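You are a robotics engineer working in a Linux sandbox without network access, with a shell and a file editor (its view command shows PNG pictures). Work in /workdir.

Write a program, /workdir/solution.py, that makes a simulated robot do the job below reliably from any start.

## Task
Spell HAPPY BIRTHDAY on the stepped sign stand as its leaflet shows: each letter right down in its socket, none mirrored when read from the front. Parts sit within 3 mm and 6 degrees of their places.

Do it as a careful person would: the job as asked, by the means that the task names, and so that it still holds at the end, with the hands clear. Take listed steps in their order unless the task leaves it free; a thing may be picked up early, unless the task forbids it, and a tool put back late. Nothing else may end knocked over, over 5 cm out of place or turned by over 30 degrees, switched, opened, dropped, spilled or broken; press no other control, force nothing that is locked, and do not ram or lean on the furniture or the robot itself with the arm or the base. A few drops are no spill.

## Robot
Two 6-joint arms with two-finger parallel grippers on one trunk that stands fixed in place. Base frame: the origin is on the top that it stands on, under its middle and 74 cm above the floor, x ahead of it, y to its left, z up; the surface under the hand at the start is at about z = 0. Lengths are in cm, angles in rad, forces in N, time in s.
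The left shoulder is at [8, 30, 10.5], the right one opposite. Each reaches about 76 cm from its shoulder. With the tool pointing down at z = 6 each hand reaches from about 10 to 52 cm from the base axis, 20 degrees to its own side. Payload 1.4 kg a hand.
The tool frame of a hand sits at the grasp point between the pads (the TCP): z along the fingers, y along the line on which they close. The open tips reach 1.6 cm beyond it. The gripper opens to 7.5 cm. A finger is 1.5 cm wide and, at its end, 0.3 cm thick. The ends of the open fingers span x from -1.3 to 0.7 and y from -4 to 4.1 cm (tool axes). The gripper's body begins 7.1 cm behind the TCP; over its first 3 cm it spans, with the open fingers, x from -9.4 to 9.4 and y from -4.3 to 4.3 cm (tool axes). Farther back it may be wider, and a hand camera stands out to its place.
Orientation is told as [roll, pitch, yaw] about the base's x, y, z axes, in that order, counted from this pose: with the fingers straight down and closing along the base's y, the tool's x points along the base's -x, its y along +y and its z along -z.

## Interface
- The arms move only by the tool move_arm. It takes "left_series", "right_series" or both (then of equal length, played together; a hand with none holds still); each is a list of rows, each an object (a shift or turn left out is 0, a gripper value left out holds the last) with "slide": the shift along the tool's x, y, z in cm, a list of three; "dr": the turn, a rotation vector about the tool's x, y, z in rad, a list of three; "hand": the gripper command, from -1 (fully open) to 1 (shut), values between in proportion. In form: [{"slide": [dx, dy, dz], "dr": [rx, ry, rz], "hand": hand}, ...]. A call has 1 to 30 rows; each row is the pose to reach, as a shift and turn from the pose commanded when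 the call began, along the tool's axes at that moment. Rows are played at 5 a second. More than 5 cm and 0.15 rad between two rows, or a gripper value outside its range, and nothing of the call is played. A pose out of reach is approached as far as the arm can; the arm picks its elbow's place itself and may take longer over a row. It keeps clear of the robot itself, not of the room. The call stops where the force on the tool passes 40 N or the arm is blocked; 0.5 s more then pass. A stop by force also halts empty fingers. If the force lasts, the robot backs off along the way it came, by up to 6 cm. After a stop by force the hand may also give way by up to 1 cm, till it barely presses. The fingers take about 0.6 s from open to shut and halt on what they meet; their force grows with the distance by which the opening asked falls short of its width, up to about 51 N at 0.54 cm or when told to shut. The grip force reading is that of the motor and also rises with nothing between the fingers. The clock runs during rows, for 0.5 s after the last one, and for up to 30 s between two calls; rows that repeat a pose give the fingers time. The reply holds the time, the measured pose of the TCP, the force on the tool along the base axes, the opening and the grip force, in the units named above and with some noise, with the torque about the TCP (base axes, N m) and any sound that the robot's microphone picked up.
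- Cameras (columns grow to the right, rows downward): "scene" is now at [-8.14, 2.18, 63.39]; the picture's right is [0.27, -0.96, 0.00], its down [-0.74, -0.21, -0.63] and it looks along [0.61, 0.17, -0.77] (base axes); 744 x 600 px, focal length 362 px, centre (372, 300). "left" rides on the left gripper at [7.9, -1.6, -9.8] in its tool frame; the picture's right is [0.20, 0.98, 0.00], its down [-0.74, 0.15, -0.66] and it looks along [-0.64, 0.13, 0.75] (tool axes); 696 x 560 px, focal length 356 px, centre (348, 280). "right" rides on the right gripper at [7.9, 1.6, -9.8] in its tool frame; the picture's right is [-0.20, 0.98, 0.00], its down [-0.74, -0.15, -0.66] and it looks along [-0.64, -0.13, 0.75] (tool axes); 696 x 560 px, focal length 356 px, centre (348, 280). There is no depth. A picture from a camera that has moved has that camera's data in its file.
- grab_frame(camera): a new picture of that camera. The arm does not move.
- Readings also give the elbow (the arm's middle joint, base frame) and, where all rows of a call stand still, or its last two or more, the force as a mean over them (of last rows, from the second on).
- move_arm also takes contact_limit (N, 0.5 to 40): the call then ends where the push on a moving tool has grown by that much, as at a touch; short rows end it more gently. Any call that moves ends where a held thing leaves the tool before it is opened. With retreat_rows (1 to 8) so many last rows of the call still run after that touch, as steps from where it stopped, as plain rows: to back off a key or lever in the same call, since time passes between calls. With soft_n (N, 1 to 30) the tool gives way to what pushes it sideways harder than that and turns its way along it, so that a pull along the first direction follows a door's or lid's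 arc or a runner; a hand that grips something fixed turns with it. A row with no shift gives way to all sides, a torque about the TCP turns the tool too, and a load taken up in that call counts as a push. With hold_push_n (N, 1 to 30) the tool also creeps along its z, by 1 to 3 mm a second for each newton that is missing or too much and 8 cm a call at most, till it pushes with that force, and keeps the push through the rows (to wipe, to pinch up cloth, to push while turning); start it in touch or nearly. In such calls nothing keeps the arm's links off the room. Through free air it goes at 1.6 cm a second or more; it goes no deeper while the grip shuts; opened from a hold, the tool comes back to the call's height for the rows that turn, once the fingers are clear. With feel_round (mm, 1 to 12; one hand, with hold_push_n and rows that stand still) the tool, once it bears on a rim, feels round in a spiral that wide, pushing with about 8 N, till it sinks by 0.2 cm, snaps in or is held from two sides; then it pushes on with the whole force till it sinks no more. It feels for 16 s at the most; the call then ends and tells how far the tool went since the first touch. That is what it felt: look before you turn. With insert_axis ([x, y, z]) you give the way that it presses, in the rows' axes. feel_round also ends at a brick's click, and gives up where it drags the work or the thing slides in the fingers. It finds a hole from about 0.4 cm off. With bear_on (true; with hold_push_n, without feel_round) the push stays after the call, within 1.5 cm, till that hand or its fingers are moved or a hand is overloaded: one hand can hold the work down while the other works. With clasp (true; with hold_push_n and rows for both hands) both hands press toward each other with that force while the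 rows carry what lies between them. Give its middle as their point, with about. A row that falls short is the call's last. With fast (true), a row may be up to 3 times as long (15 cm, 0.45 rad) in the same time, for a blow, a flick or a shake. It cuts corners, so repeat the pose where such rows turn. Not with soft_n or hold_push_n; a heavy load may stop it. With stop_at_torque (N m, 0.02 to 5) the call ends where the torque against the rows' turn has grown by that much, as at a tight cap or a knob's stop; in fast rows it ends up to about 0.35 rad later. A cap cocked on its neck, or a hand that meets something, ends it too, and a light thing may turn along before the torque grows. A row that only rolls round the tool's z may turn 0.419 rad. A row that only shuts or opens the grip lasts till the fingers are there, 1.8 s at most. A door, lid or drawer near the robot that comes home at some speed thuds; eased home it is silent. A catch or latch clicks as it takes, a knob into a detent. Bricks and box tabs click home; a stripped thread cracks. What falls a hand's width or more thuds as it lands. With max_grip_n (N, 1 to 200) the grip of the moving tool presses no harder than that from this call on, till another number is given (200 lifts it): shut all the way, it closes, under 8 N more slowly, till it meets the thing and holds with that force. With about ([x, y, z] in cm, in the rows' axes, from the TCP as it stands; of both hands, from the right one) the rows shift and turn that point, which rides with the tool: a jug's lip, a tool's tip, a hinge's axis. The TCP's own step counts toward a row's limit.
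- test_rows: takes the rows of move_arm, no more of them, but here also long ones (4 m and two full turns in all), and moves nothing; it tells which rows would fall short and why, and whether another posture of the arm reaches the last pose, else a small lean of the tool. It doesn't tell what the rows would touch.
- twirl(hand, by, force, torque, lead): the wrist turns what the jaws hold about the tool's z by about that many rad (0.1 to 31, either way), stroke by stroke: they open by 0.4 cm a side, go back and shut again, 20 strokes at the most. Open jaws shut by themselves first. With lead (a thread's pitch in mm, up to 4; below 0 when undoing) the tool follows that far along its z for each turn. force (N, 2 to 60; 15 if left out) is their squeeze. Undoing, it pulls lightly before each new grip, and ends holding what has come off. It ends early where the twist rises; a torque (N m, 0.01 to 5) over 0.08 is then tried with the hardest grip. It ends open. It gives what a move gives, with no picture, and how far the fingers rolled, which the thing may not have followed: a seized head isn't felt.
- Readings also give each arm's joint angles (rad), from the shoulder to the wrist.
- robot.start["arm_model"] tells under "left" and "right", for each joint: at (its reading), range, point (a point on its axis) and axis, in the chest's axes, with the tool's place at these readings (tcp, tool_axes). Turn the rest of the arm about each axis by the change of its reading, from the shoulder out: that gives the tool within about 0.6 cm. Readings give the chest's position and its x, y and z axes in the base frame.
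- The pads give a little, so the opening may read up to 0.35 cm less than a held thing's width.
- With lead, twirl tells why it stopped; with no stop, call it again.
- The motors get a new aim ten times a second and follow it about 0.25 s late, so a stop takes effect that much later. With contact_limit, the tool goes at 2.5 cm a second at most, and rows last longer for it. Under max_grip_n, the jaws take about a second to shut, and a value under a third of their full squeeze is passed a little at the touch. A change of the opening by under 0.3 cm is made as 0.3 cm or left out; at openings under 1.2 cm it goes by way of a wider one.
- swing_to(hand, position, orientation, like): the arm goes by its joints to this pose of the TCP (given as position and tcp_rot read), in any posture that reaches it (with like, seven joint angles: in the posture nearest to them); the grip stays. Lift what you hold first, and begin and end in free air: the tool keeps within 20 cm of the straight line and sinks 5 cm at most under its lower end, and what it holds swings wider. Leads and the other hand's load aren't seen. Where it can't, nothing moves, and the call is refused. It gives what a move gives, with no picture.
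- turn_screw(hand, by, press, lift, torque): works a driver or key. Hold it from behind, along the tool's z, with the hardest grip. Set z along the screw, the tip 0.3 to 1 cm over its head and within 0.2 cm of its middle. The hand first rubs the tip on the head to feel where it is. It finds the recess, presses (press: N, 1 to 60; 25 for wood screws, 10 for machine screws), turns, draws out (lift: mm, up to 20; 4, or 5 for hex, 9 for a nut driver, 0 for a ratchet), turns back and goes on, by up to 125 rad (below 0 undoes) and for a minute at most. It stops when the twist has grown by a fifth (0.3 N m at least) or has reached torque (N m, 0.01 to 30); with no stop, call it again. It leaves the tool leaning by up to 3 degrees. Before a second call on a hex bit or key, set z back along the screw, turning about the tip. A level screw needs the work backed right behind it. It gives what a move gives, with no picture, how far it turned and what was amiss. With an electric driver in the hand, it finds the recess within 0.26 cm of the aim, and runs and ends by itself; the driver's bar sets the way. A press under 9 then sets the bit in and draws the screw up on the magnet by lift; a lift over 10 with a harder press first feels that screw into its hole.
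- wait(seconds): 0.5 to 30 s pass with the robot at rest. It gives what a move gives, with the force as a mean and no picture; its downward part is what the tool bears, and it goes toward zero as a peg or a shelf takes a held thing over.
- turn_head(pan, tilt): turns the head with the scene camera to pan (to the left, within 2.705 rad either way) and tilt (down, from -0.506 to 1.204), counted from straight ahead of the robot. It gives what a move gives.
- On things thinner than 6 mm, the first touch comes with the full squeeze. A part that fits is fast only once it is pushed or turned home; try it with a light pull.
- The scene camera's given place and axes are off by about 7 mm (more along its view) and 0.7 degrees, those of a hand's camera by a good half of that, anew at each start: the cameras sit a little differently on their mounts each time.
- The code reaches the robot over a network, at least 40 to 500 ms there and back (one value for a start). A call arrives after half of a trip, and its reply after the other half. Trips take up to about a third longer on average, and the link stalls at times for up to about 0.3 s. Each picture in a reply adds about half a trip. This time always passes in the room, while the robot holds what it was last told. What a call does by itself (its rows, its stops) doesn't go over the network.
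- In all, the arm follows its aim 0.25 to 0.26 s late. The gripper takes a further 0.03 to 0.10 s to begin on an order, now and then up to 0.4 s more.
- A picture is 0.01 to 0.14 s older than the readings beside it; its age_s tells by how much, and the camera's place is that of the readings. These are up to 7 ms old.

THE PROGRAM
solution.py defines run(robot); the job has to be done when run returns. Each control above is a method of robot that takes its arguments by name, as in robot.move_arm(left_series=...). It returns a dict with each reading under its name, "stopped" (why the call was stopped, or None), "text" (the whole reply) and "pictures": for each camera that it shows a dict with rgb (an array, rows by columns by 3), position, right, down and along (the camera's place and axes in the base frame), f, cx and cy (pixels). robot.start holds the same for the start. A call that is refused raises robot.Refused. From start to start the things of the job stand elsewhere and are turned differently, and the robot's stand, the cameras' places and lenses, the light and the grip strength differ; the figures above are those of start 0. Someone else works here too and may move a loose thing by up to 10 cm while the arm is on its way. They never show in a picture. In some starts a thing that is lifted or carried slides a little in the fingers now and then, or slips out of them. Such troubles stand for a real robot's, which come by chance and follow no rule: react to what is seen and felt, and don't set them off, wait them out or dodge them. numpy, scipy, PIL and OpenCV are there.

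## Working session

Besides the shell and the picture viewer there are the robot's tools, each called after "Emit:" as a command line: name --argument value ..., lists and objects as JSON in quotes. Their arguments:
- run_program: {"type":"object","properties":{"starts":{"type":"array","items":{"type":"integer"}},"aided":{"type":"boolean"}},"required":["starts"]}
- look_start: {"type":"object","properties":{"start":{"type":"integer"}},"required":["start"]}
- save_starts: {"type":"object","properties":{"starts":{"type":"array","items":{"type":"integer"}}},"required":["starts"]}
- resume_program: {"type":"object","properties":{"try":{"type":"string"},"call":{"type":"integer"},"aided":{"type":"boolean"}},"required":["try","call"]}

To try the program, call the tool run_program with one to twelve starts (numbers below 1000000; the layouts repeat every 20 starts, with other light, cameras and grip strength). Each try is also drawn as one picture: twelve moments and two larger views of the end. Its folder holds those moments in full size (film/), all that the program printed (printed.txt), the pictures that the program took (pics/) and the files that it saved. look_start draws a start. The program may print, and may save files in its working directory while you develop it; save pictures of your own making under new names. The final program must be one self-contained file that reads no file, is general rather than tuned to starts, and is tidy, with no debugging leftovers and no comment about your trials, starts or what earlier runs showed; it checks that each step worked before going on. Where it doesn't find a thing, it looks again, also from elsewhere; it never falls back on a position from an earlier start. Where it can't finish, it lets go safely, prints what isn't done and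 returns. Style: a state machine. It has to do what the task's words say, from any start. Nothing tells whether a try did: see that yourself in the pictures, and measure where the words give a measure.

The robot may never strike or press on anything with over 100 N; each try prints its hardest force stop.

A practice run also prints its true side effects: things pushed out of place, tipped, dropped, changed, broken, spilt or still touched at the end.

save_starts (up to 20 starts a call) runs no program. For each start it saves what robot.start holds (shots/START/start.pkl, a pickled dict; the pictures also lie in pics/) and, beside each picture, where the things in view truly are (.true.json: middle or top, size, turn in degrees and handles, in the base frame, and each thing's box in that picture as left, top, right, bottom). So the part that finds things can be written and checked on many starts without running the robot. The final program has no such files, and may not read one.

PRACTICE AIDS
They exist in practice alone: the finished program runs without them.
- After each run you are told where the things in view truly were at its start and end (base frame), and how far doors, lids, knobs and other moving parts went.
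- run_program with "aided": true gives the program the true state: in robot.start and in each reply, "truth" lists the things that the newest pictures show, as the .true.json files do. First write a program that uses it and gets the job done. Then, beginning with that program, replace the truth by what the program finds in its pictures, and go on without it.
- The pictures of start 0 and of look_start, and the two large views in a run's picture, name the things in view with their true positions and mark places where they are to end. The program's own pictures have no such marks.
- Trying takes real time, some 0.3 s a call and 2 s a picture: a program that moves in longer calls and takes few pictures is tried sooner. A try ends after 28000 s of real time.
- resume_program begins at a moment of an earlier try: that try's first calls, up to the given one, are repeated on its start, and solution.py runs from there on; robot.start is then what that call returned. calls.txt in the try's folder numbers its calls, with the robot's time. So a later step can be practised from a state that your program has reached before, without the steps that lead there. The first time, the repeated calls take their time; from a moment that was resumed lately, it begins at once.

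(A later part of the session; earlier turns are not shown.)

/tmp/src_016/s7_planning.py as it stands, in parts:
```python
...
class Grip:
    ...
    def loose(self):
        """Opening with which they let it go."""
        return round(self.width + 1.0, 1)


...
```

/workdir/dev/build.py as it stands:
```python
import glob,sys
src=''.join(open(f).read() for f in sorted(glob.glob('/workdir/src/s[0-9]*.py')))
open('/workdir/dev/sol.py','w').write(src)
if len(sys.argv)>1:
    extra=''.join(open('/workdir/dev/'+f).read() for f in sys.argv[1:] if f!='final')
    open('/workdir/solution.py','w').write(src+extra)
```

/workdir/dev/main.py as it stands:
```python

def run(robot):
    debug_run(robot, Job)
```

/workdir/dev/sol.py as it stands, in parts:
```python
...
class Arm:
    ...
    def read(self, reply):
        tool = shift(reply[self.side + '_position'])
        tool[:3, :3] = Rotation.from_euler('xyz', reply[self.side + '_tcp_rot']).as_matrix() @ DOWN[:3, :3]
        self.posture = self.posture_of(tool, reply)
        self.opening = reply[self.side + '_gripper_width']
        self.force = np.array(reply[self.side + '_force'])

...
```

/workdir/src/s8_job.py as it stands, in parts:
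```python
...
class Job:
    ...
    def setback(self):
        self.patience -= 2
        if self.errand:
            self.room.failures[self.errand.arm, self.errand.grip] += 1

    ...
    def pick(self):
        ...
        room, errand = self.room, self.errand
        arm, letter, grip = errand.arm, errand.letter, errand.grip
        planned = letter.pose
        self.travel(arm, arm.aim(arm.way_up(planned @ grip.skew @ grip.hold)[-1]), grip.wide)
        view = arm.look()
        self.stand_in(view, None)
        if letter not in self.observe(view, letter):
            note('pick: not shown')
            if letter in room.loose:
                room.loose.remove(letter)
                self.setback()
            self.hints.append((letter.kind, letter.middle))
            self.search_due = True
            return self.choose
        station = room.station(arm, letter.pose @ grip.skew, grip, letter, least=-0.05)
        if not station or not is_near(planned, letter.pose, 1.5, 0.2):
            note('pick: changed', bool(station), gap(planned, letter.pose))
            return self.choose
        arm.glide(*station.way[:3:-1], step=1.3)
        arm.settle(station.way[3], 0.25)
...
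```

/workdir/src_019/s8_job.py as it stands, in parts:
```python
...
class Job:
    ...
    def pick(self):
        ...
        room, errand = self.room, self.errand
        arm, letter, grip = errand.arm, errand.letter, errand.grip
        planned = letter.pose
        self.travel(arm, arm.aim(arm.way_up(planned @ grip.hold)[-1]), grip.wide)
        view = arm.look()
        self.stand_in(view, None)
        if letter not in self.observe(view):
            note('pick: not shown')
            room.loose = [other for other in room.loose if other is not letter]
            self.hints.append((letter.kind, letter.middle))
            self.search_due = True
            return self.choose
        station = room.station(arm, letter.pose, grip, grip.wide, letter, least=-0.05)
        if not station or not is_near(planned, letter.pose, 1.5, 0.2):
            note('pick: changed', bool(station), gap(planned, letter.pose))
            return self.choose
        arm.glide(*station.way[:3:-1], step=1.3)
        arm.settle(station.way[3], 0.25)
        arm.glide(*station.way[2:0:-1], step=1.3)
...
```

```bash
cd /workdir; cat src/s6*
```

```text
# ---------------------------------------------------------------- finding the things

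GOOD, FAIR, POOR = 0.75, 0.58, 0.35     # qualities of fit: enough to recognise a letter, to confirm it, to doubt it
SURE = 0.15                             # lead from which it is known which side of a letter is the front


def blobs(mask, least):
    """Pixel coordinates of each patch of the mask that has at least that many."""
    count, parts, stats, _ = cv2.connectedComponentsWithStats(mask)
    for index in range(1, count):
        left, top, width, height, area = stats[index]
        if area >= least:
            yield np.argwhere(parts[top:top + height, left:left + width] == index)[:, ::-1] + [left, top]


def find_stand(view, seats=(), last=None):
    """The stand in a picture from afar, or None. It has letters in those seats, and is near its last pose."""
    def fit_from(guess, reaches=(8, 6, 4, 3, 3), others=()):
        return fit_pose(STAND, guess, [view], [3, 3, 0.5, 0.02, 0.02, 0.3], reaches, others)

    fits = []
    for pixels in blobs(cv2.morphologyEx(view.mask('wood'), cv2.MORPH_OPEN, np.ones((3, 3))), 600):
        points = view.at_height(pixels, 3.5)[:, :2]
        if np.linalg.norm(np.median(points, axis=0) - (0 if last is None else last[:2, 3])) > (80 if last is None else 18):
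            continue
        middle, sides, angle = cv2.minAreaRect(points.astype(np.float32))
        if not 20 < max(sides) < 50:
            continue
        yaw = math.radians(angle + (90 if sides[1] > sides[0] else 0))
        for half, back, aslant in itertools.product((0, math.pi), (-4, -2, 0, 2, 4), (-0.1, 0, 0.1)):
            fits.append(fit_from(on_table(*middle, yaw + half + aslant) @ shift(back * Y)))
    if not fits:
        return None
    rough = max(fits, key=lambda fit: fit.hits).pose
    for aside, back in itertools.product((-PITCH, -PITCH / 2, 0, PITCH / 2, PITCH), (-1.5, 0, 1.5)):
        fits.append(fit_from(on_table(*rough[:2, 3], heading(rough)) @ shift([aside, back, 0])))
    best = max((fit_from(fit.pose, (3, 3), [Body(LETTERS[SEATS[number][0]], fit.pose @ SEATS[number][1]) for number in seats])
                for fit in sorted(fits, key=lambda fit: fit.hits)[-8:]), key=lambda fit: fit.hits)
    return best if best.hits > 150 - 7 * len(seats) and best.share > 0.55 - 0.015 * len(seats) else None


def sight_stand(view, stand, others=(), search=True):
    """Fit the stand in a hand's picture, allowing for a camera that points some degrees off."""
    pivot, spread = shift(place(inverse(stand), view.eye)), np.repeat([1.5, 0.06], 3)
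    best = None
    for across, down in itertools.product((0, -0.06, 0.06), repeat=2) if search else [(0, 0)]:
        guess = view.pose @ turn([down, across, 0]) @ inverse(view.pose) @ stand
        fit = fit_pose(STAND, guess, [view], spread, (24, 16, 10, 6, 4, 3, 3), others, pivot=pivot)
        best = fit if best is None or fit.hits > best.hits else best
    return best if best.hits > 120 and best.share > 0.45 else None


def find_leaflet(view, guess):
    """The card behind the stand: the pose at which its outline has paper inside and less light outside."""
    half, _, ridge, height = LEAFLET_SIZE
    up = unit(np.array([0, ridge, height]))
    foot = np.linspace(-half, half, 40)[:, None] * X
    rise = np.linspace(1, math.hypot(ridge, height), 20)[:, None] * up
    outline = np.vstack([foot, foot + rise[-1], rise - half * X, rise + half * X])
    outward = np.repeat([-up, up, -X, X], [40, 40, 20, 20], axis=0)
    best = guess
    for span, margin in (([10, 5, 0.2], 0.7), ([1.5, 1, 0.04], 0.3)):
        poses = np.array([best @ on_table(*step) for step in itertools.product(*np.linspace(-1, 1, 15) * np.c_[span])])
        sides = [np.einsum('nij,kj->nki', poses[:, :3, :3], outline + way * margin * outward) + poses[:, None, :3, 3]
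                 for way in (-1, 1)]
        inner, outer = (cv2.remap(view.value, view.project(side).astype(np.float32), None, cv2.INTER_LINEAR) for side in sides)
        best = poses[(np.clip(inner - outer, -0.15, 0.15) * (outer > 0.7)).mean(1).argmax()]
    return best


class Patch:
    """What a view tells about one colour round a point: 1 where it is, -1 where not, 0 where hidden."""

    DENSITY = 9.0   # pixels per cm

    def __init__(self, view, kind, point, radius, others):
        self.view, (self.glyph, self.foot) = view, LETTERS[kind].solids
        self.scale = self.DENSITY * view.depth(point) / view.focal
        self.size = int(2 * radius * self.DENSITY)
        self.origin = view.project(point) - self.size / 2 / self.scale
        ticks = np.arange(self.size) / self.scale
        pixels = (np.stack(np.meshgrid(ticks, ticks), -1) + self.origin).astype(np.float32)
        own, hue, saturation = (cv2.remap(layer, pixels, None, cv2.INTER_NEAREST)
                                for layer in (view.mask(kind), view.hue, view.saturation))
        coarse = pixels[::2, ::2]
        points = view.eye + view.rays(coarse.reshape(-1, 2)) * (view.depth(point) - 1.0)
        clear = view.shows(points, others, border=0).reshape(coarse.shape[:2]).astype(np.uint8)
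        clear = cv2.erode(cv2.resize(clear, own.shape, interpolation=cv2.INTER_NEAREST), np.ones((3, 3))) > 0
        coloured = (saturation > 0.4) & ((hue < 23) | (hue > 36) | (saturation > 0.72))
        self.evidence = (clear * np.where(own > 0, 1, np.where(coloured, -0.3, -1))).astype(np.float32)

    def draw(self, pose):
        """Where the colour of a letter at that pose shows."""
        canvas, layers = np.zeros((self.size, self.size), np.uint8), [(self.glyph.pieces, 1)]
        if (self.view.eye - pose[:3, 3]) @ pose[:3, 2] < FOOT[2]:
            layers.append((self.foot.corners[None], 0))
        for pieces, colour in layers:
            for piece in ((self.view.project(place(pose, pieces)) - self.origin) * self.scale * 16).astype(np.int32):
                cv2.fillConvexPoly(canvas, cv2.convexHull(piece), colour, cv2.LINE_8, 4)
        return canvas

    def slide(self, pose):
        """Shift a pose over the table to where its outline covers the colour best; with that cover."""
        canvas = self.draw(pose)
        left, top, width, height = cv2.boundingRect(canvas)
        if width == 0:
            return 0.0, pose
        cover = cv2.matchTemplate(self.evidence, canvas[top:top + height, left:left + width].astype(np.float32), cv2.TM_CCORR)
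        _, best, _, corner = cv2.minMaxLoc(cover)
        middle = place(pose, 3 * Z)
        moved = self.view.at_height(self.view.project(middle) + np.subtract(corner, (left, top)) / self.scale, middle[2])
        return best, shift(moved - middle) @ pose

    def overlap(self, pose):
        """Agreement of the glyph's outline with the colour (0 to 1), and the share of it that is in sight."""
        canvas = self.draw(pose)
        inside, near = canvas > 0, cv2.dilate(canvas, np.ones((11, 11))) > 0
        core = cv2.erode(canvas, np.ones((3, 3))) > 0
        both = (inside & (self.evidence > 0)).sum()
        wrong = -self.evidence[core & (self.evidence < 0)].sum() + (near & ~inside & (self.evidence > 0)).sum()
        return both / max(both + wrong, 1), (self.evidence[inside] != 0).sum() / max(inside.sum(), 1)


@dataclass(eq=False)
class Letter(Body):
    kind: str = ''
    quality: float = 0.0    # how well it fitted the picture, 0 to 1
    lead: float = 0.0       # by how much better than when turned round
    range: float = 99.0     # how far off the camera was
    cover: float = 0.0      # how well its outline agreed with the colour, where that could be seen

    @property
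    def upright(self):
        return self.pose[2, 2] > 0.97

    def resting(self):
        """The pose, set exactly on the table if the letter nearly rests there."""
        for rest in RESTS[self.kind]:
            flat = self.pose @ inverse(rest)
            if flat[2, 2] > 0.985 and flat[2, 3] < 0.6:
                return on_table(*flat[:2, 3], heading(flat)) @ rest
        return self.pose

    def update(self, seen):
        """Take over a new sighting, unless an earlier one from much nearer agrees with it."""
        length, angle = difference(self.kind, seen.pose, self.pose)
        if seen.range < 1.3 * self.range or length > 0.03 * seen.range or angle > 0.8:
            self.pose, self.range, self.quality = seen.pose, seen.range, seen.quality
        self.lead = seen.lead


def judge(view, kind, guess, others, spread=(1, 1, 0.15, 0.008, 0.008, 0.3), reaches=(8, 5, 3, 3)):
    """Fit a letter from a guess at its pose, and tell how well it fits. The spread is in the table's axes."""
    level = shift(place(guess, 2.5 * Z))
    shape, own = LETTERS[kind], inverse(guess) @ level
    fit = fit_pose(shape, guess, [view], spread, reaches, others, [kind], pivot=own)
    letter = Letter(shape, fit.pose, kind)
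    overlap, in_sight = Patch(view, kind, letter.middle, 4.5, others).overlap(fit.pose)
    letter.range = float(np.linalg.norm(letter.middle - view.eye))
    letter.quality = overlap * (0.5 + 0.5 * fit.share) * min(1, in_sight / 0.6)
    letter.cover = overlap * min(1, in_sight / 0.3)
    return letter


def with_lead(found):
    """The best of several fits of a letter, with its lead over those that are turned otherwise."""
    best = max(found, key=lambda letter: letter.quality)
    rivals = [letter.quality for letter in found if difference(best.kind, letter.pose, best.pose)[1] > 0.8]
    best.lead = best.quality - max(rivals, default=0)
    return best


def match_letter(view, kind, pixels, others, rests):
    """The letter that explains a patch of colour best, among the given ways of resting on the table."""
    height = np.mean([place(rest, 3 * Z)[2] for rest in rests])
    point = view.at_height(pixels.mean(0), height)
    extent = np.ptp(pixels, axis=0).max() * view.depth(point) / view.focal
    patch = Patch(view, kind, point, np.clip(extent / 2 + 2.5, 5, 8), others)
    tries = []
    for rest, yaw in itertools.product(rests, np.arange(0, 2 * math.pi, math.pi / 12)):
        pose = turn(yaw * Z) @ rest
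        tries.append(patch.slide(shift((point - place(pose, 3 * Z)) * [1, 1, 0]) @ pose))
    found = []
    for _, pose in sorted(tries, key=lambda each: -each[0]):
        if all(difference(kind, pose, other.pose)[1] > 0.4 for other in found):
            found.append(judge(view, kind, pose, others))
        if len(found) == 3:
            break
    best = max(found, key=lambda letter: letter.quality)
    if kind in ONE_WAY:
        found.append(judge(view, kind, patch.slide(best.pose @ turn(math.pi * Z))[1], others))
    return with_lead(found)


def match_upright(view, kind, pixels, others):
    """The letter that stands on the table at a patch of colour, or None. The I glows more than the D."""
    glow = np.median((view.saturation + 0.25 * view.value)[pixels[:, 1], pixels[:, 0]])
    if kind in 'ID' and (kind == 'I') != (glow > 0.95):
        return None
    letter = match_letter(view, kind, pixels, others, RESTS[kind][:1])
    if GOOD < letter.quality < 0.95 and letter.range < 45:
        if letter.quality < match_letter(view, kind, pixels, others, RESTS[kind][1:]).quality - 0.03:
            return None
    return letter if letter.quality > GOOD else None


def match_fallen(patches, kind, guess, others):
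    """The letter near a point, in any pose, that best explains a patch of colour in each of several views."""
    shape, views = LETTERS[kind], [view for view, _ in patches]
    rays = unit(np.array([view.rays(pixels.mean(0)) for view, pixels in patches]))
    across = np.eye(3) - rays[:, :, None] * rays[:, None]
    pull = np.einsum('nij,nj->i', across, [view.eye - guess for view in views])
    point = guess + np.linalg.solve(across.sum(0) + 0.01 * np.eye(3), pull)
    windows, middle = [Patch(view, kind, point, 5, others) for view in views], shift(3.1 * Z)

    def fit_from(pose):
        fit = fit_pose(shape, pose, views, np.repeat([1, 0.3], 3), (12, 8, 5, 3, 3), others, pivot=middle)
        overlap = np.mean([window.overlap(fit.pose)[0] for window in windows])
        return Letter(shape, fit.pose, kind, overlap * (0.7 + 0.3 * fit.share), range=float(np.linalg.norm(point - views[0].eye)))

    poses = [shift(point) @ turn(vector) @ inverse(middle) for vector in Rotation.random(2500, 0).as_rotvec()]
    poses.sort(key=lambda pose: -sum(window.slide(pose)[0] for window in windows))
    found = [fit_from(pose) for pose in poses[:24]]
    found.append(fit_from(max(found, key=lambda letter: letter.quality).pose @ turn(math.pi * Z)))
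    best = with_lead(found)
    best.quality = np.mean([judge(view, kind, best.pose, others, np.repeat([0.3, 0.03], 3)).quality for view in views])
    return best


def in_sight(view, letter, others, share=0.65):
    """Whether most of a letter should show in the view."""
    glyph = letter.shape.solids[0]
    marks = np.vstack([np.insert(glyph.segments.mean(1), 1, 0, axis=1), glyph.bounds.corners])
    return view.shows(place(letter.pose, marks), others).mean() > share


def find_again(view, letter, others):
    """A known letter where it was, or close by. Doubt about its front is weighed anew."""
    patch = Patch(view, letter.kind, letter.middle, 5.5, others)

    def near(pose):
        return max((judge(view, letter.kind, guess, others) for guess in (pose, patch.slide(pose)[1])),
                   key=lambda each: each.quality)

    seen = near(letter.resting())
    seen.lead = letter.lead
    if letter.kind in ONE_WAY and letter.lead < 2 * SURE and letter.upright:
        turned = near(letter.resting() @ turn(math.pi * Z))
        lead = letter.lead + seen.quality - turned.quality
        seen = seen if lead >= 0 else turned
        seen.lead = abs(lead)
    return seen


def likenesses(kind, pose):
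    """The poses in which a letter looks the same as in this one."""
    return [pose] if kind in ONE_WAY else [pose, pose @ turn(math.pi * Z)]


def difference(kind, pose, other):
    """Distance of the middles and angle between two poses of a letter."""
    middle = shift(2.5 * Z)
    return min((gap(like @ middle, other @ middle) for like in likenesses(kind, pose)), key=lambda pair: pair[1])


def find_hold(view, letter, tool, hold, others, lifted):
    """How the tool holds a letter, given how it should. Once lifted, the letter may have slid down."""
    def fit_from(twist, spread, reaches=(6, 4, 3, 3)):
        guess = level @ from_twist(twist) @ inverse(level) @ pose
        return fit_pose(letter.shape, guess, [view], spread, reaches, others, pivot=inverse(pose) @ level, prior=pose)

    pose, level = tool @ inverse(hold), level_frame(tool)
    kept = fit_from(np.zeros(6), [0.06, 0.1, 0.05, 0.015, 0.01, 0.015])
    if lifted:
        fits = [fit_from([0, 0, -drop, 0, lean, 0], [0.08, 0.1, 0.5, 0.01, 0.05, 0.01])
                for drop, lean in itertools.product((0.3, 0.6, 0.9, 1.3), (-0.12, 0, 0.12))]
        fits = [fit for fit in fits if fit.pose[2, 3] < pose[2, 3] and fit.hits > 1.15 * kept.hits + 5]
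    else:
        fits = [fit_from([aside, 0, 0, 0, 0, 0], [0.5, 0.15, 0.06, 0.02, 0.01, 0.02], (9, 6, 4, 3, 3))
                for aside in (-0.7, -0.35, 0, 0.35, 0.7)]
    best = max([kept, *fits], key=lambda fit: fit.hits)
    note('  hold', kept.hits, best.hits, best.sought, twist_between(pose, best.pose), 'MOVED' if best is not kept and lifted else '')
    return inverse(best.pose) @ tool


def colour_patches(view, bodies):
    """Kind, pixels and place of each patch of a letter's colour and size that none of the bodies explains."""
    taken = np.zeros(view.hue.shape, np.uint8)
    for letter in bodies + view.screens:
        if isinstance(letter, Letter) and view.depth(letter.middle) > 4:
            for piece in view.project(place(letter.pose, letter.shape.solids[0].pieces)).astype(np.int32):
                cv2.fillConvexPoly(taken, cv2.convexHull(piece), 1)
    free = 1 - cv2.dilate(taken, np.ones((5, 5)))
    stand, leaflet = (next(body for body in bodies if body.shape is shape) for shape in (STAND, LEAFLET))
    for kind in LETTERS:
        for pixels in blobs(view.mask(kind) & free, 40):
            point = view.at_height(pixels.mean(0), 2.5)
            if not view.shows(point[None], [stand])[0] and (part := stand.cast(view.eye, point[None])[0]) < 1:
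                point = view.eye + part * (point - view.eye) - 1.5 * unit(point - view.eye)
            area = len(pixels) * (view.depth(point) / view.focal) ** 2
            near = np.linalg.norm(point - view.eye) < 85 and np.linalg.norm(point - stand.middle) < 55
            if near and 2.0 < area < 45 and view.shows(point[None], [leaflet])[0]:
                yield kind, pixels, point
```

```bash
cd /workdir; cat src/s7*; cat dev/t54.py; grep -n "not shown" -B4 runs/028_start10/notes.txt | head -40
```

```text
# ---------------------------------------------------------------- planning

# The strips beside the work and behind it, from the stand's first place, are left to whatever else is kept there.
OUTSKIRTS = Shape([box([43, 9, 0], [90, 40, 28]), box([-90, 9, 0], [-46, 40, 28])])
LETTER_HEIGHT = HIGH + STROKE
LETTER_BALLS = np.array([(x, y, z, 0) for x in (-1.6, 0, 1.6) for y in (-1, 0, 1) for z in (0, 1)]
                        + [(x, 0, z, 0.7) for x in (-0.8, 0.8) for z in (1.7, 3, 4.4)])
SIGHT_LINE = turn(0.4 * X)      # from a hand's camera to the middle of the picture above the fingers
PARKED = np.array([-1.0, -0.35, 0.95, 1.35, math.pi / 2, 0.0])
FAR_AWAY = shift(300 * X)       # for things that have not been found yet
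DETOUR = 2.0                    # cost of setting a letter down and taking it anew


@dataclass(eq=False)
class Grip:
    """A way of holding a letter."""
    hold: np.ndarray        # pose of the tool in the letter's frame
    width: float            # of the letter between the pads
    cost: float
    skew: np.ndarray = field(default_factory=lambda: np.eye(4))     # how the closing fingers turn the letter

    @property
    def wide(self):
        """Opening with which the fingers come down round the letter, and let it go."""
        return round(self.width + 1.5 + 2.5 * gap(np.eye(4), self.skew)[1], 1)

    def matches(self, opening):
        return 0.6 * self.width < opening < self.width + 0.4


def make_grips(by_faces, heights, leans, pad, cost, back=0.0):
    """Grips on the faces of the glyph or on the ends of the foot, from either side.

    The point pad (tool x, z) lies at those heights on the letter's axis, or by back short of it.
    The leans, in degrees, lower the camera's side.
    """
    grips = []
    for height, half, lean in itertools.product(heights, (0, math.pi), np.radians(leans)):
        hold = (turn((half + (0 if by_faces else math.pi / 2)) * Z) @ shift([-back * math.sin(lean), 0, height])
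                @ turn(-lean * Y) @ DOWN @ shift([-pad[0], 0, -pad[1]]))
        if not by_faces and abs(lean) < 0.7:
            tips = place(hold, np.array([(x, 0, z) for x, z in (FINGER_FRONT[0], FINGER_BACK[0])]))
            hold = shift((0.25 - tips[:, 2].min()) * Z) @ hold
        grips.append(Grip(hold, 2 * (HALF_THICK if by_faces else FOOT[0]), cost + 0.3 * (height > 3.5) + min(2.5 * (lean - 0.2) ** 2, 1)))
    return grips


FACE_GRIPS = make_grips(True, (3.4, 3.9), (-20, -10, 0, 10, 20, 28, 36), (-0.3, 0), 0)
FOOT_GRIPS = make_grips(False, (0.6,), (-28, -14, 0, 14, 26, 36), (0, 1.2), 1)
# For letters that have fallen over, or stand where the hand can only get at them aslant.
ODD_GRIPS = (make_grips(True, (2.6, 3.9), (-90, -70, -58, -48, -40, -30, 44, 52, 60, 70, 90), (-0.3, 0.7), 1)
             + make_grips(False, (0.8,), (-140, -110, -95, -80, -66, -58, -51, 51, 58, 66, 80, 95, 110, 140), (-0.3, 1.2), 1, 0.35)
             + [replace(grip, cost=grip.cost + 1.5, skew=turn_about(3.9 * Z, skew))
                for grip in make_grips(True, (3.9,), (-36, -18, 0, 18, 36, 50), (-0.3, 0), 0)
                for skew in itertools.product((-0.25, 0, 0.25), [0], (-0.35, 0, 0.35)) if any(skew)])
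# Tilts about an edge of the foot from which a letter that is let go drops back upright.
TILTS = [np.eye(4)] + [turn_about(way * edge, way * tilt) for way in (-1, 1)
                       for edge, tilt in ((-FOOT[1] * Y, 0.26 * X), (FOOT[0] * X, 0.2 * Y), (FOOT[0] * X, 0.4 * Y))]


@dataclass
class Station:
    """Poses of the tool from a letter, or its place, up to the gate in free air."""
    way: list
    cost: float

    @property
    def gate(self):
        return self.way[-1]


@dataclass
class Errand:
    """One letter taken by one arm to a seat, or to a spot on the table if seat is None."""
    letter: Letter
    arm: Arm
    grip: Grip
    target: np.ndarray      # pose of the letter in the stand's frame
    seat: int
    cost: float
    tilt: np.ndarray = field(default_factory=lambda: np.eye(4))     # with which it is let go


def cheapest(errands):
    return min((errand for errand in errands if errand), key=lambda errand: errand.cost, default=None)


def spread_out(postures, count):
    """So many of the postures: a middling one, and then those that differ most."""
    chosen = []
    while len(chosen) < min(count, len(postures)):
        apart = cdist(postures, chosen).min(1) if chosen else -np.linalg.norm(postures - np.median(postures, axis=0), axis=1)
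        chosen.append(postures[apart.argmax()])
    return chosen


class Room:
    """What is known to stand on the table, and where the arms can go among it."""

    def __init__(self, arms):
        self.arms = arms
        self.stand = Body(STAND, FAR_AWAY)
        self.leaflet = Body(LEAFLET, FAR_AWAY)
        self.home = FAR_AWAY    # where the stand was first found
        self.wary = False       # whether to keep clear of letters that may be on the stand unseen
        self.loose = []         # letters that are not in their sockets and not in a hand
        self.seated = {}        # the others, by the number of their seat
        self.failures = Counter()   # by arm and grip, since the last success
        self.random = np.random.default_rng(0)

    def set_stand(self, pose):
        pose = on_table(*pose[:2, 3], heading(pose))
        for letter in self.seated.values():
            letter.pose = pose @ inverse(self.stand.pose) @ letter.pose
        self.stand.pose = pose

    def seat(self, number):
        return self.stand.pose @ SEATS[number][1]

    def bodies(self, but=None):
        return [body for body in (self.stand, self.leaflet, *self.seated.values(), *self.loose) if body is not but]

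    def missing(self):
        kinds = [kind for number, (kind, _) in enumerate(SEATS) if number not in self.seated]
        for letter in self.loose:
            if letter.kind in kinds:
                kinds.remove(letter.kind)
        return kinds

    def clearance(self, arm, postures, opening, hold=None, but=None, floor=0.0):
        """Free space round the arm, and round a letter held in that way, for each posture."""
        tools, points = arm.frames(np.reshape(postures, (-1, 6)))
        balls = hand_balls(arm.side, round(opening, 1))
        if hold is not None:
            balls = np.vstack([balls, np.column_stack([place(inverse(hold), LETTER_BALLS[:, :3]), LETTER_BALLS[:, 3]])])
        links, link_radii = link_balls(points)
        hand = np.einsum('nij,kj->nki', tools[:, :3, :3], balls[:, :3]) + tools[:, None, :3, 3]
        centres, radii = np.concatenate([hand, links], 1), np.concatenate([balls[:, 3], link_radii])
        free = centres[..., 2] - radii
        free[:, :len(balls)] -= floor
        obstacles = [(Body(OUTSKIRTS, self.home), 0)]
        if self.wary:
            obstacles.append((Body(STAND, shift((LETTER_HEIGHT - 2) * Z) @ self.stand.pose), 0))
        obstacles += [(body, 1.2 if body is self.leaflet else 0.007 * getattr(body, 'range', 0)) for body in self.bodies(but)]
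        for body, doubt in obstacles:
            near = np.linalg.norm(centres - body.middle, axis=2) - radii < body.shape.radius + 6
            if near.any():
                free[near] = np.minimum(free[near], body.distance(centres[near]) - radii[near.nonzero()[1]] - doubt)
        own = self_clearance(hand, balls[:, 3], points)
        least = np.minimum(free.min(1), np.maximum(0.4 * own, own - 1.0))
        for other in self.arms:
            if other is not arm:
                tool, joints = other.frames(other.posture if floor else PARKED)
                theirs = np.vstack([link_balls(joints)[0], place(tool, np.array([[0, 0, -2], [-7, 0, -8], [7, 0, -10], [-4, 0, -12]]))])
                apart = cdist(centres.reshape(-1, 3), theirs) - np.minimum(5.5 + 0.5 * np.arange(len(theirs)), 8)
                least = np.minimum(least, (apart.min(1).reshape(free.shape) - radii).min(1))
        return least

    def station(self, arm, pose, grip, but=None, least=0.08):
        """The way between free air and a letter at that pose, held by that grip; None if there is none."""
        way = arm.way_up(pose @ grip.hold)
        if len(way) < 4:
            return None
        postures = np.array([arm.aim(tool) for tool in way])
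        if abs(np.diff(postures, axis=0)).max() > 0.5:
            return None
        tight = min(self.clearance(arm, postures[:-1], width, but=but).min() for width in (grip.width, grip.wide))
        if tight < least or self.clearance(arm, postures[-1], grip.wide, grip.hold, but)[0] < least + 0.4:
            return None
        faults = (2 * (0.7 - tight), 3 * (0.25 - leeway(postures[0])), 5 * (BEND + 0.6 - postures[1, 2]),
                  gap(way[0], way[-1])[1], 10 * gap(pose @ grip.hold, way[1])[1], len(RISES) - len(way), self.failures[arm, grip])
        return Station(way, np.maximum(faults, 0).sum())

    def pickups(self, letter, grips, but):
        """Each arm and grip by which a letter can be taken where it is, cheapest first."""
        stations = [(arm, grip, self.station(arm, letter.pose @ grip.skew, grip, but))
                    for arm, grip in itertools.product(self.arms, grips)]
        return sorted(((arm, grip, grip.cost + station.cost) for arm, grip, station in stations if station),
                      key=lambda each: each[2])

    def deliveries(self, letter, number):
        """Each way of putting a letter into a seat, wherever it comes from."""
        errands = []
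        for arm, grip, target in itertools.product(self.arms, FACE_GRIPS, likenesses(letter.kind, SEATS[number][1])):
            station = self.station(arm, self.stand.pose @ target, grip, letter)
            if station:
                hidden = number - 1 in self.seated and SEATS[number - 1][1][2, 3] == target[2, 3] and (target @ grip.hold)[0, 0] < 0
                errands.append(Errand(letter, arm, grip, target, number, grip.cost + 1.5 * station.cost + 0.4 * hidden))
        return sorted(errands, key=lambda errand: errand.cost)

    def spots(self, letter, count=600):
        """Poses on free parts of the table, in the stand's frame, at which a letter could be left."""
        others = np.array([other.middle[:2] for other in self.loose if other is not letter] + [[6, 30], [6, -30], [0, 0]])
        spacing = np.append(np.full(len(others) - 3, 7.0), [16, 16, 15])
        for x, y, yaw in self.random.uniform([-34, -25, 0], [34, 4, 2 * math.pi], (count, 3)):
            pose = self.home @ on_table(x, y, yaw)
            spot = inverse(self.stand.pose) @ pose
            if (spot[1, 3] < -11 or abs(spot[0, 3]) > 23) and (np.linalg.norm(others - pose[:2, 3], axis=1) > spacing).all():
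                yield spot

    def relay(self, letter, pickups, lying=False, onward=None, least=0.08):
        """An errand to a spot on the table; onward tells the cost of going on from a pose, or None if it can't."""
        rests = [(rest, TILTS[0]) for rest in RESTS[letter.kind][1:5]] if lying else [(np.eye(4), tilt) for tilt in TILTS]
        ways = []
        for (arm, grip, cost), (rest, tilt) in itertools.product(pickups, rests):
            balls = hand_balls(arm.side, grip.wide)
            above = (place(rest @ tilt @ grip.hold, balls[:, :3])[:, 2] - balls[:, 3]).min()
            if above > min(least, 0.08):
                ways.append((cost + 4 * gap(TILTS[0], tilt)[1] + 2 * max(0.7 - above, 0), arm, grip, rest, tilt))
        ways.sort(key=lambda way: way[0])
        errands = []
        for spot in self.spots(letter):
            for cost, arm, grip, rest, tilt in ways[:12]:
                station = self.station(arm, self.stand.pose @ spot @ rest @ tilt, grip, letter, least)
                if station:
                    further = onward(self.stand.pose @ spot @ rest) if onward else 0.0
                    if further is not None:
                        errands.append(Errand(letter, arm, grip, spot @ rest, None, DETOUR + cost + station.cost + further, tilt))
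                    break
            if len(errands) == 8:
                break
        return cheapest(errands)

    def plan(self, letter, number):
        """The first errand on a letter's way to its seat, or None."""
        def cost_to_seat(pose):
            stations = ((errand, self.station(errand.arm, pose, errand.grip, letter, least=0.6)) for errand in deliveries[:16])
            return next((errand.cost + station.cost for errand, station in stations if station), None)

        def cost_to_raise(pose):
            steep = [grip for grip in ODD_GRIPS if 0.5 < -grip.hold[2, 2] < 0.7 and grip.wide < grip.width + 1.6]
            return next((cost for _, _, cost in self.pickups(replace(letter, pose=pose), steep, letter)), None)

        deliveries = self.deliveries(letter, number)
        if not deliveries:
            return None
        pickups = self.pickups(letter, FACE_GRIPS + FOOT_GRIPS, letter)
        direct = cheapest(replace(errand, cost=errand.cost + cost - grip.cost) for errand in deliveries
                          for arm, grip, cost in pickups if errand.arm is arm and errand.grip is grip)
        if direct and direct.cost < deliveries[0].cost + DETOUR:
            return direct
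        if not pickups or pickups[0][2] > 2:
            pickups += self.pickups(letter, ODD_GRIPS, letter)
        best = cheapest([direct, self.relay(letter, pickups, onward=cost_to_seat)])
        if best is None and letter.upright:
            best = self.relay(letter, pickups)
        return best or self.relay(letter, pickups, lying=True, onward=cost_to_raise)

    def make_room(self, point, reach=14, but=None):
        """An errand that takes the nearest letter that can be taken away from a point, or None."""
        near = [(np.linalg.norm(letter.middle - point), letter) for letter in self.loose if letter is not but]
        for distance, letter in sorted(near, key=lambda pair: pair[0]):
            if distance < reach:
                pickups = self.pickups(letter, FACE_GRIPS + FOOT_GRIPS + ODD_GRIPS, letter)
                errand = self.relay(letter, pickups, not letter.upright,
                                    lambda pose: 0.0 if np.linalg.norm(pose[:3, 3] - point) > 16 else None)
                if errand:
                    return errand
        return None

    def route(self, arm, goal, opening, hold=None):
        """Postures to sweep through, on a way to the goal that keeps clear of everything and above the letters."""
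        start = arm.command
        ends = arm.frames(np.array([start, goal]))[0][:, :3, 3]
        room = self.clearance(arm, [start, goal], opening, hold, floor=LETTER_HEIGHT)

        def is_free(way, wanted):
            for first, second in zip(way, way[1:]):
                postures = np.linspace(first, second, int(abs(second - first).max() / 0.035) + 3)
                away = np.linalg.norm(arm.frames(postures)[0][:, None, :3, 3] - ends, axis=2)
                needed = np.minimum(wanted, (room - 0.1 + 0.15 * np.maximum(away - 1, 0)).min(1))
                if (self.clearance(arm, postures, opening, hold, floor=LETTER_HEIGHT) < needed).any():
                    return False
            return True

        lifts = [np.array([0, -back, fold, 0, 0, 0]) for back, fold in ((0.12, 0), (0.25, 0), (0.4, 0.15), (0.7, 0.3))]
        detours = [[]] + [[(start + goal) / 2 + 1.3 * lift] for lift in lifts[:2]]
        detours += [[start + first, goal + second] for first, second in itertools.product(lifts, repeat=2)]
        for _ in range(120):
            parts = np.sort(self.random.random(2))
            detours.append([start + part * (goal - start) + self.random.normal([0, -0.35, 0, 0, 0, 0], 0.3) for part in parts])
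        for wanted in (2.0, 1.0):
            for detour in detours:
                detour = [np.clip(via, LOWEST + 0.1, HIGHEST - 0.1) for via in detour]
                if is_free([start, *detour, goal], wanted):
                    return [*detour, goal]
        raise Halted('no free way')

    def viewpoints(self, arm, target, distances, least=3.0, slants=(0.3, 0.6, 0.9)):
        """Postures, with that much free space round the arm, in which its camera looks at the target."""
        postures, back = [], inverse(arm.mount @ SIGHT_LINE)
        for bearing, slant, roll in itertools.product(np.arange(12) * math.pi / 6, slants, np.arange(8) * math.pi / 4):
            sight = shift(target) @ turn(bearing * Z) @ turn((math.pi - slant) * X) @ turn(roll * Z)
            postures += [arm.aim(sight @ shift(-distance * Z) @ back, 0.12) for distance in distances]
        postures = np.array([posture for posture in postures if posture is not None]).reshape(-1, 6)
        if len(postures):
            postures = postures[arm.frames(postures)[0][:, 2, 3] > 6 + least]
        return postures[self.clearance(arm, postures, FULL_OPENING) > least] if len(postures) else postures
from t31 import *
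ims=[]
for run,n in eval(sys.argv[1]):
    L=loadlog(run); l=[x for x in L if x['n']==n][0]; arms,room=restore(L,l); a,v=viewof(l)
    k=l['errand'][0]; let=min([x for x in room.loose if x.kind==k],key=lambda x:np.linalg.norm(x.pose-l['errand'][5]))
    oth=room.bodies(let); ag=find_again(v,let,oth); print(run,n,k,in_sight(v,let,oth),in_sight(v,let,oth,0.4),ag.quality,gap(ag.pose,let.pose),Patch(v,k,ag.middle,4.5,oth).overlap(ag.pose))
    im=cv2.imdecode(l['pic']['rgb'],1)[:,:,::-1].copy(); wire(im,v,let,k=1); ims.append(cv2.resize(im,(522,420)))
while len(ims)%3: ims.append(ims[0]*0)
cv2.imwrite('../view/a.png',np.vstack([np.hstack(ims[i:i+3]) for i in range(0,len(ims),3)]))
69-[152]   head 265 0.657 0.005
70-[152]   head found None
71-[156]   stand 2 0.5 0.09
72-[157]   head 4 0.75 0.003
73:[157] pick: not shown
--
80-[174]   head 382 0.94 0.003
81-[178]   stand 4 0.0 0.115
82-[179]   head 4 0.75 0.004
83-[179] gone B [18.196 12.893  1.255] 0.276 15.64
84:[179] pick: not shown
--
91-[196]   head 381 0.942 0.003
92-[200]   stand 0 0.0 0.0
93-[201]   head 2 1.0 0.003
94-[201] gone B [18.259 12.956  1.193] 0.235 15.501
95:[201] pick: not shown
--
103-[222]   stand 0 0.0 0.0
104-[223]   head 5 0.6 0.004
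105-[223]   head found None
106-[223] gone B [18.262 12.947  1.188] 0.23 15.549
107:[223] pick: not shown
--
114-[240]   head 383 0.937 0.003
115-[244]   stand 0 0.0 0.0
116-[245]   head 4 0.75 0.001
117-[245] gone B [18.248 12.928  1.208] 0.264 15.57
118:[245] pick: not shown
--
125-[262]   head 383 0.94 0.001
126-[266]   stand 0 0.0 0.0
127-[267]   head 4 0.75 0.0
128-[267] gone B [18.265 12.957  1.191] 0.262 15.663
129:[267] pick: not shown
--
137-[288]   stand 0 0.0 0.0
138-[289]   head 7 0.571 0.001
139-[289]   head found None
140-[289] gone B [18.252 12.913  1.192] 0.223 15.528
```

```bash
cd /workdir/dev; python t54.py "[('028_start10',178),('028_start10',200)]"; sed -n 55,100p ../runs/028_start10/notes.txt
```

```text
028_start10 178 B False False 0.2756576110709686 (np.float64(0.390006247773719), np.float64(0.04689682821057789)) (np.float64(0.7753479095847738), np.float64(0.2370184254606365))
028_start10 200 B False False 0.23515269655620533 (np.float64(0.31992275272299403), np.float64(0.04352385780029654)) (np.float64(0.8213333333333334), np.float64(0.19632414369256473))
[116]   hold 49 49 50 [ 0.005  0.001 -0.013  0.     0.006 -0.003] 
[116]   stand 82 0.878 0.083
[117]   head 530 0.915 0.007
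[120]   hold 49 49 50 [-0.008 -0.001 -0.012 -0.     0.001  0.   ] 
[125] errand 5 B left 95 None 6.514 0.093
[126]   head 526 0.92 0.006
[130]   stand 132 0.879 0.08
[139]   hold 47 47 54 [-0.05  -0.021  0.007  0.002 -0.001 -0.001] 
[141]   head 0 0.0 0.0
[141]   head found None
[143]   hold 49 49 54 [ 0.001 -0.003  0.008  0.001 -0.003  0.   ] 
[143]   stand 237 0.882 0.068
[146]   hold 48 48 53 [ 0.004  0.001  0.    -0.001 -0.001 -0.002] 
[151] errand 5 B right 104 None 7.484 0.093
[152]   head 265 0.657 0.005
[152]   head found None
[156]   stand 2 0.5 0.09
[157]   head 4 0.75 0.003
[157] pick: not shown
[161]   head 631 0.922 0.003
[164]   head 400 0.895 0.003
[169]   head 288 0.91 0.008
[173] examine B 3 3 [18.196 12.893  1.255] 0.882 0.092 [ 0.003 -0.996 -0.089]
[173] search [] 13 1 0
[173] errand 5 B right 104 None 9.378 0.092
[174]   head 382 0.94 0.003
[178]   stand 4 0.0 0.115
[179]   head 4 0.75 0.004
[179] gone B [18.196 12.893  1.255] 0.276 15.64
[179] pick: not shown
[183]   head 631 0.924 0.004
[186]   head 562 0.925 0.006
[191]   head 296 0.912 0.009
[195] examine B 3 3 [18.259 12.956  1.193] 0.887 0.08 [ 0.01  -0.996 -0.09 ]
[195] search [] 13 1 0
[195] errand 5 B right 104 None 9.155 0.08
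[196]   head 381 0.942 0.003
[200]   stand 0 0.0 0.0
[201]   head 2 1.0 0.003
[201] gone B [18.259 12.956  1.193] 0.235 15.501
[201] pick: not shown
[205]   head 631 0.926 0.002
[208]   head 563 0.924 0.005
[213]   head 294 0.912 0.007
[217] examine B 3 3 [18.262 12.947  1.188] 0.876 0.057 [ 0.003 -0.995 -0.095]
[217] search [] 13 1 0
```

View /workdir/view/a.png

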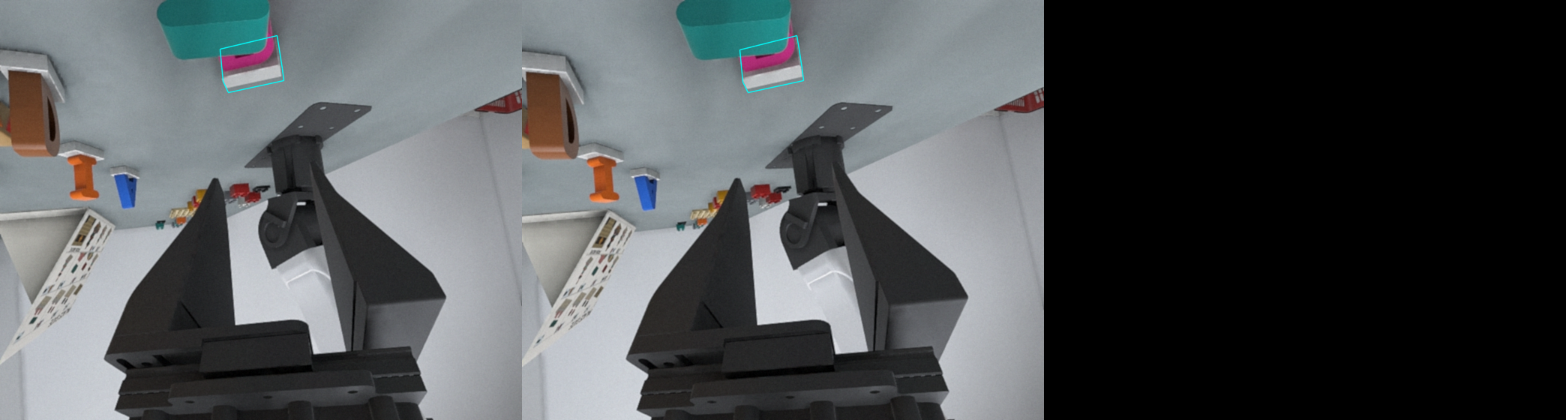

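```bash
cd /workdir && python - <<'EOF'
p='src/s8_job.py'; s=open(p).read()
old="""            if letter in room.loose:
                room.loose.remove(letter)
                self.setback()
            self.hints"""
new="""            room.loose = [other for other in room.loose if other is not letter]
            self.setback()
            self.hints"""
assert old in s; s=s.replace(old,new)
open(p,'w').write(s)
EOF
cd dev; python build.py dbg.py main.py; cp -r ../src ../src_029
```

```text
(no output)
```

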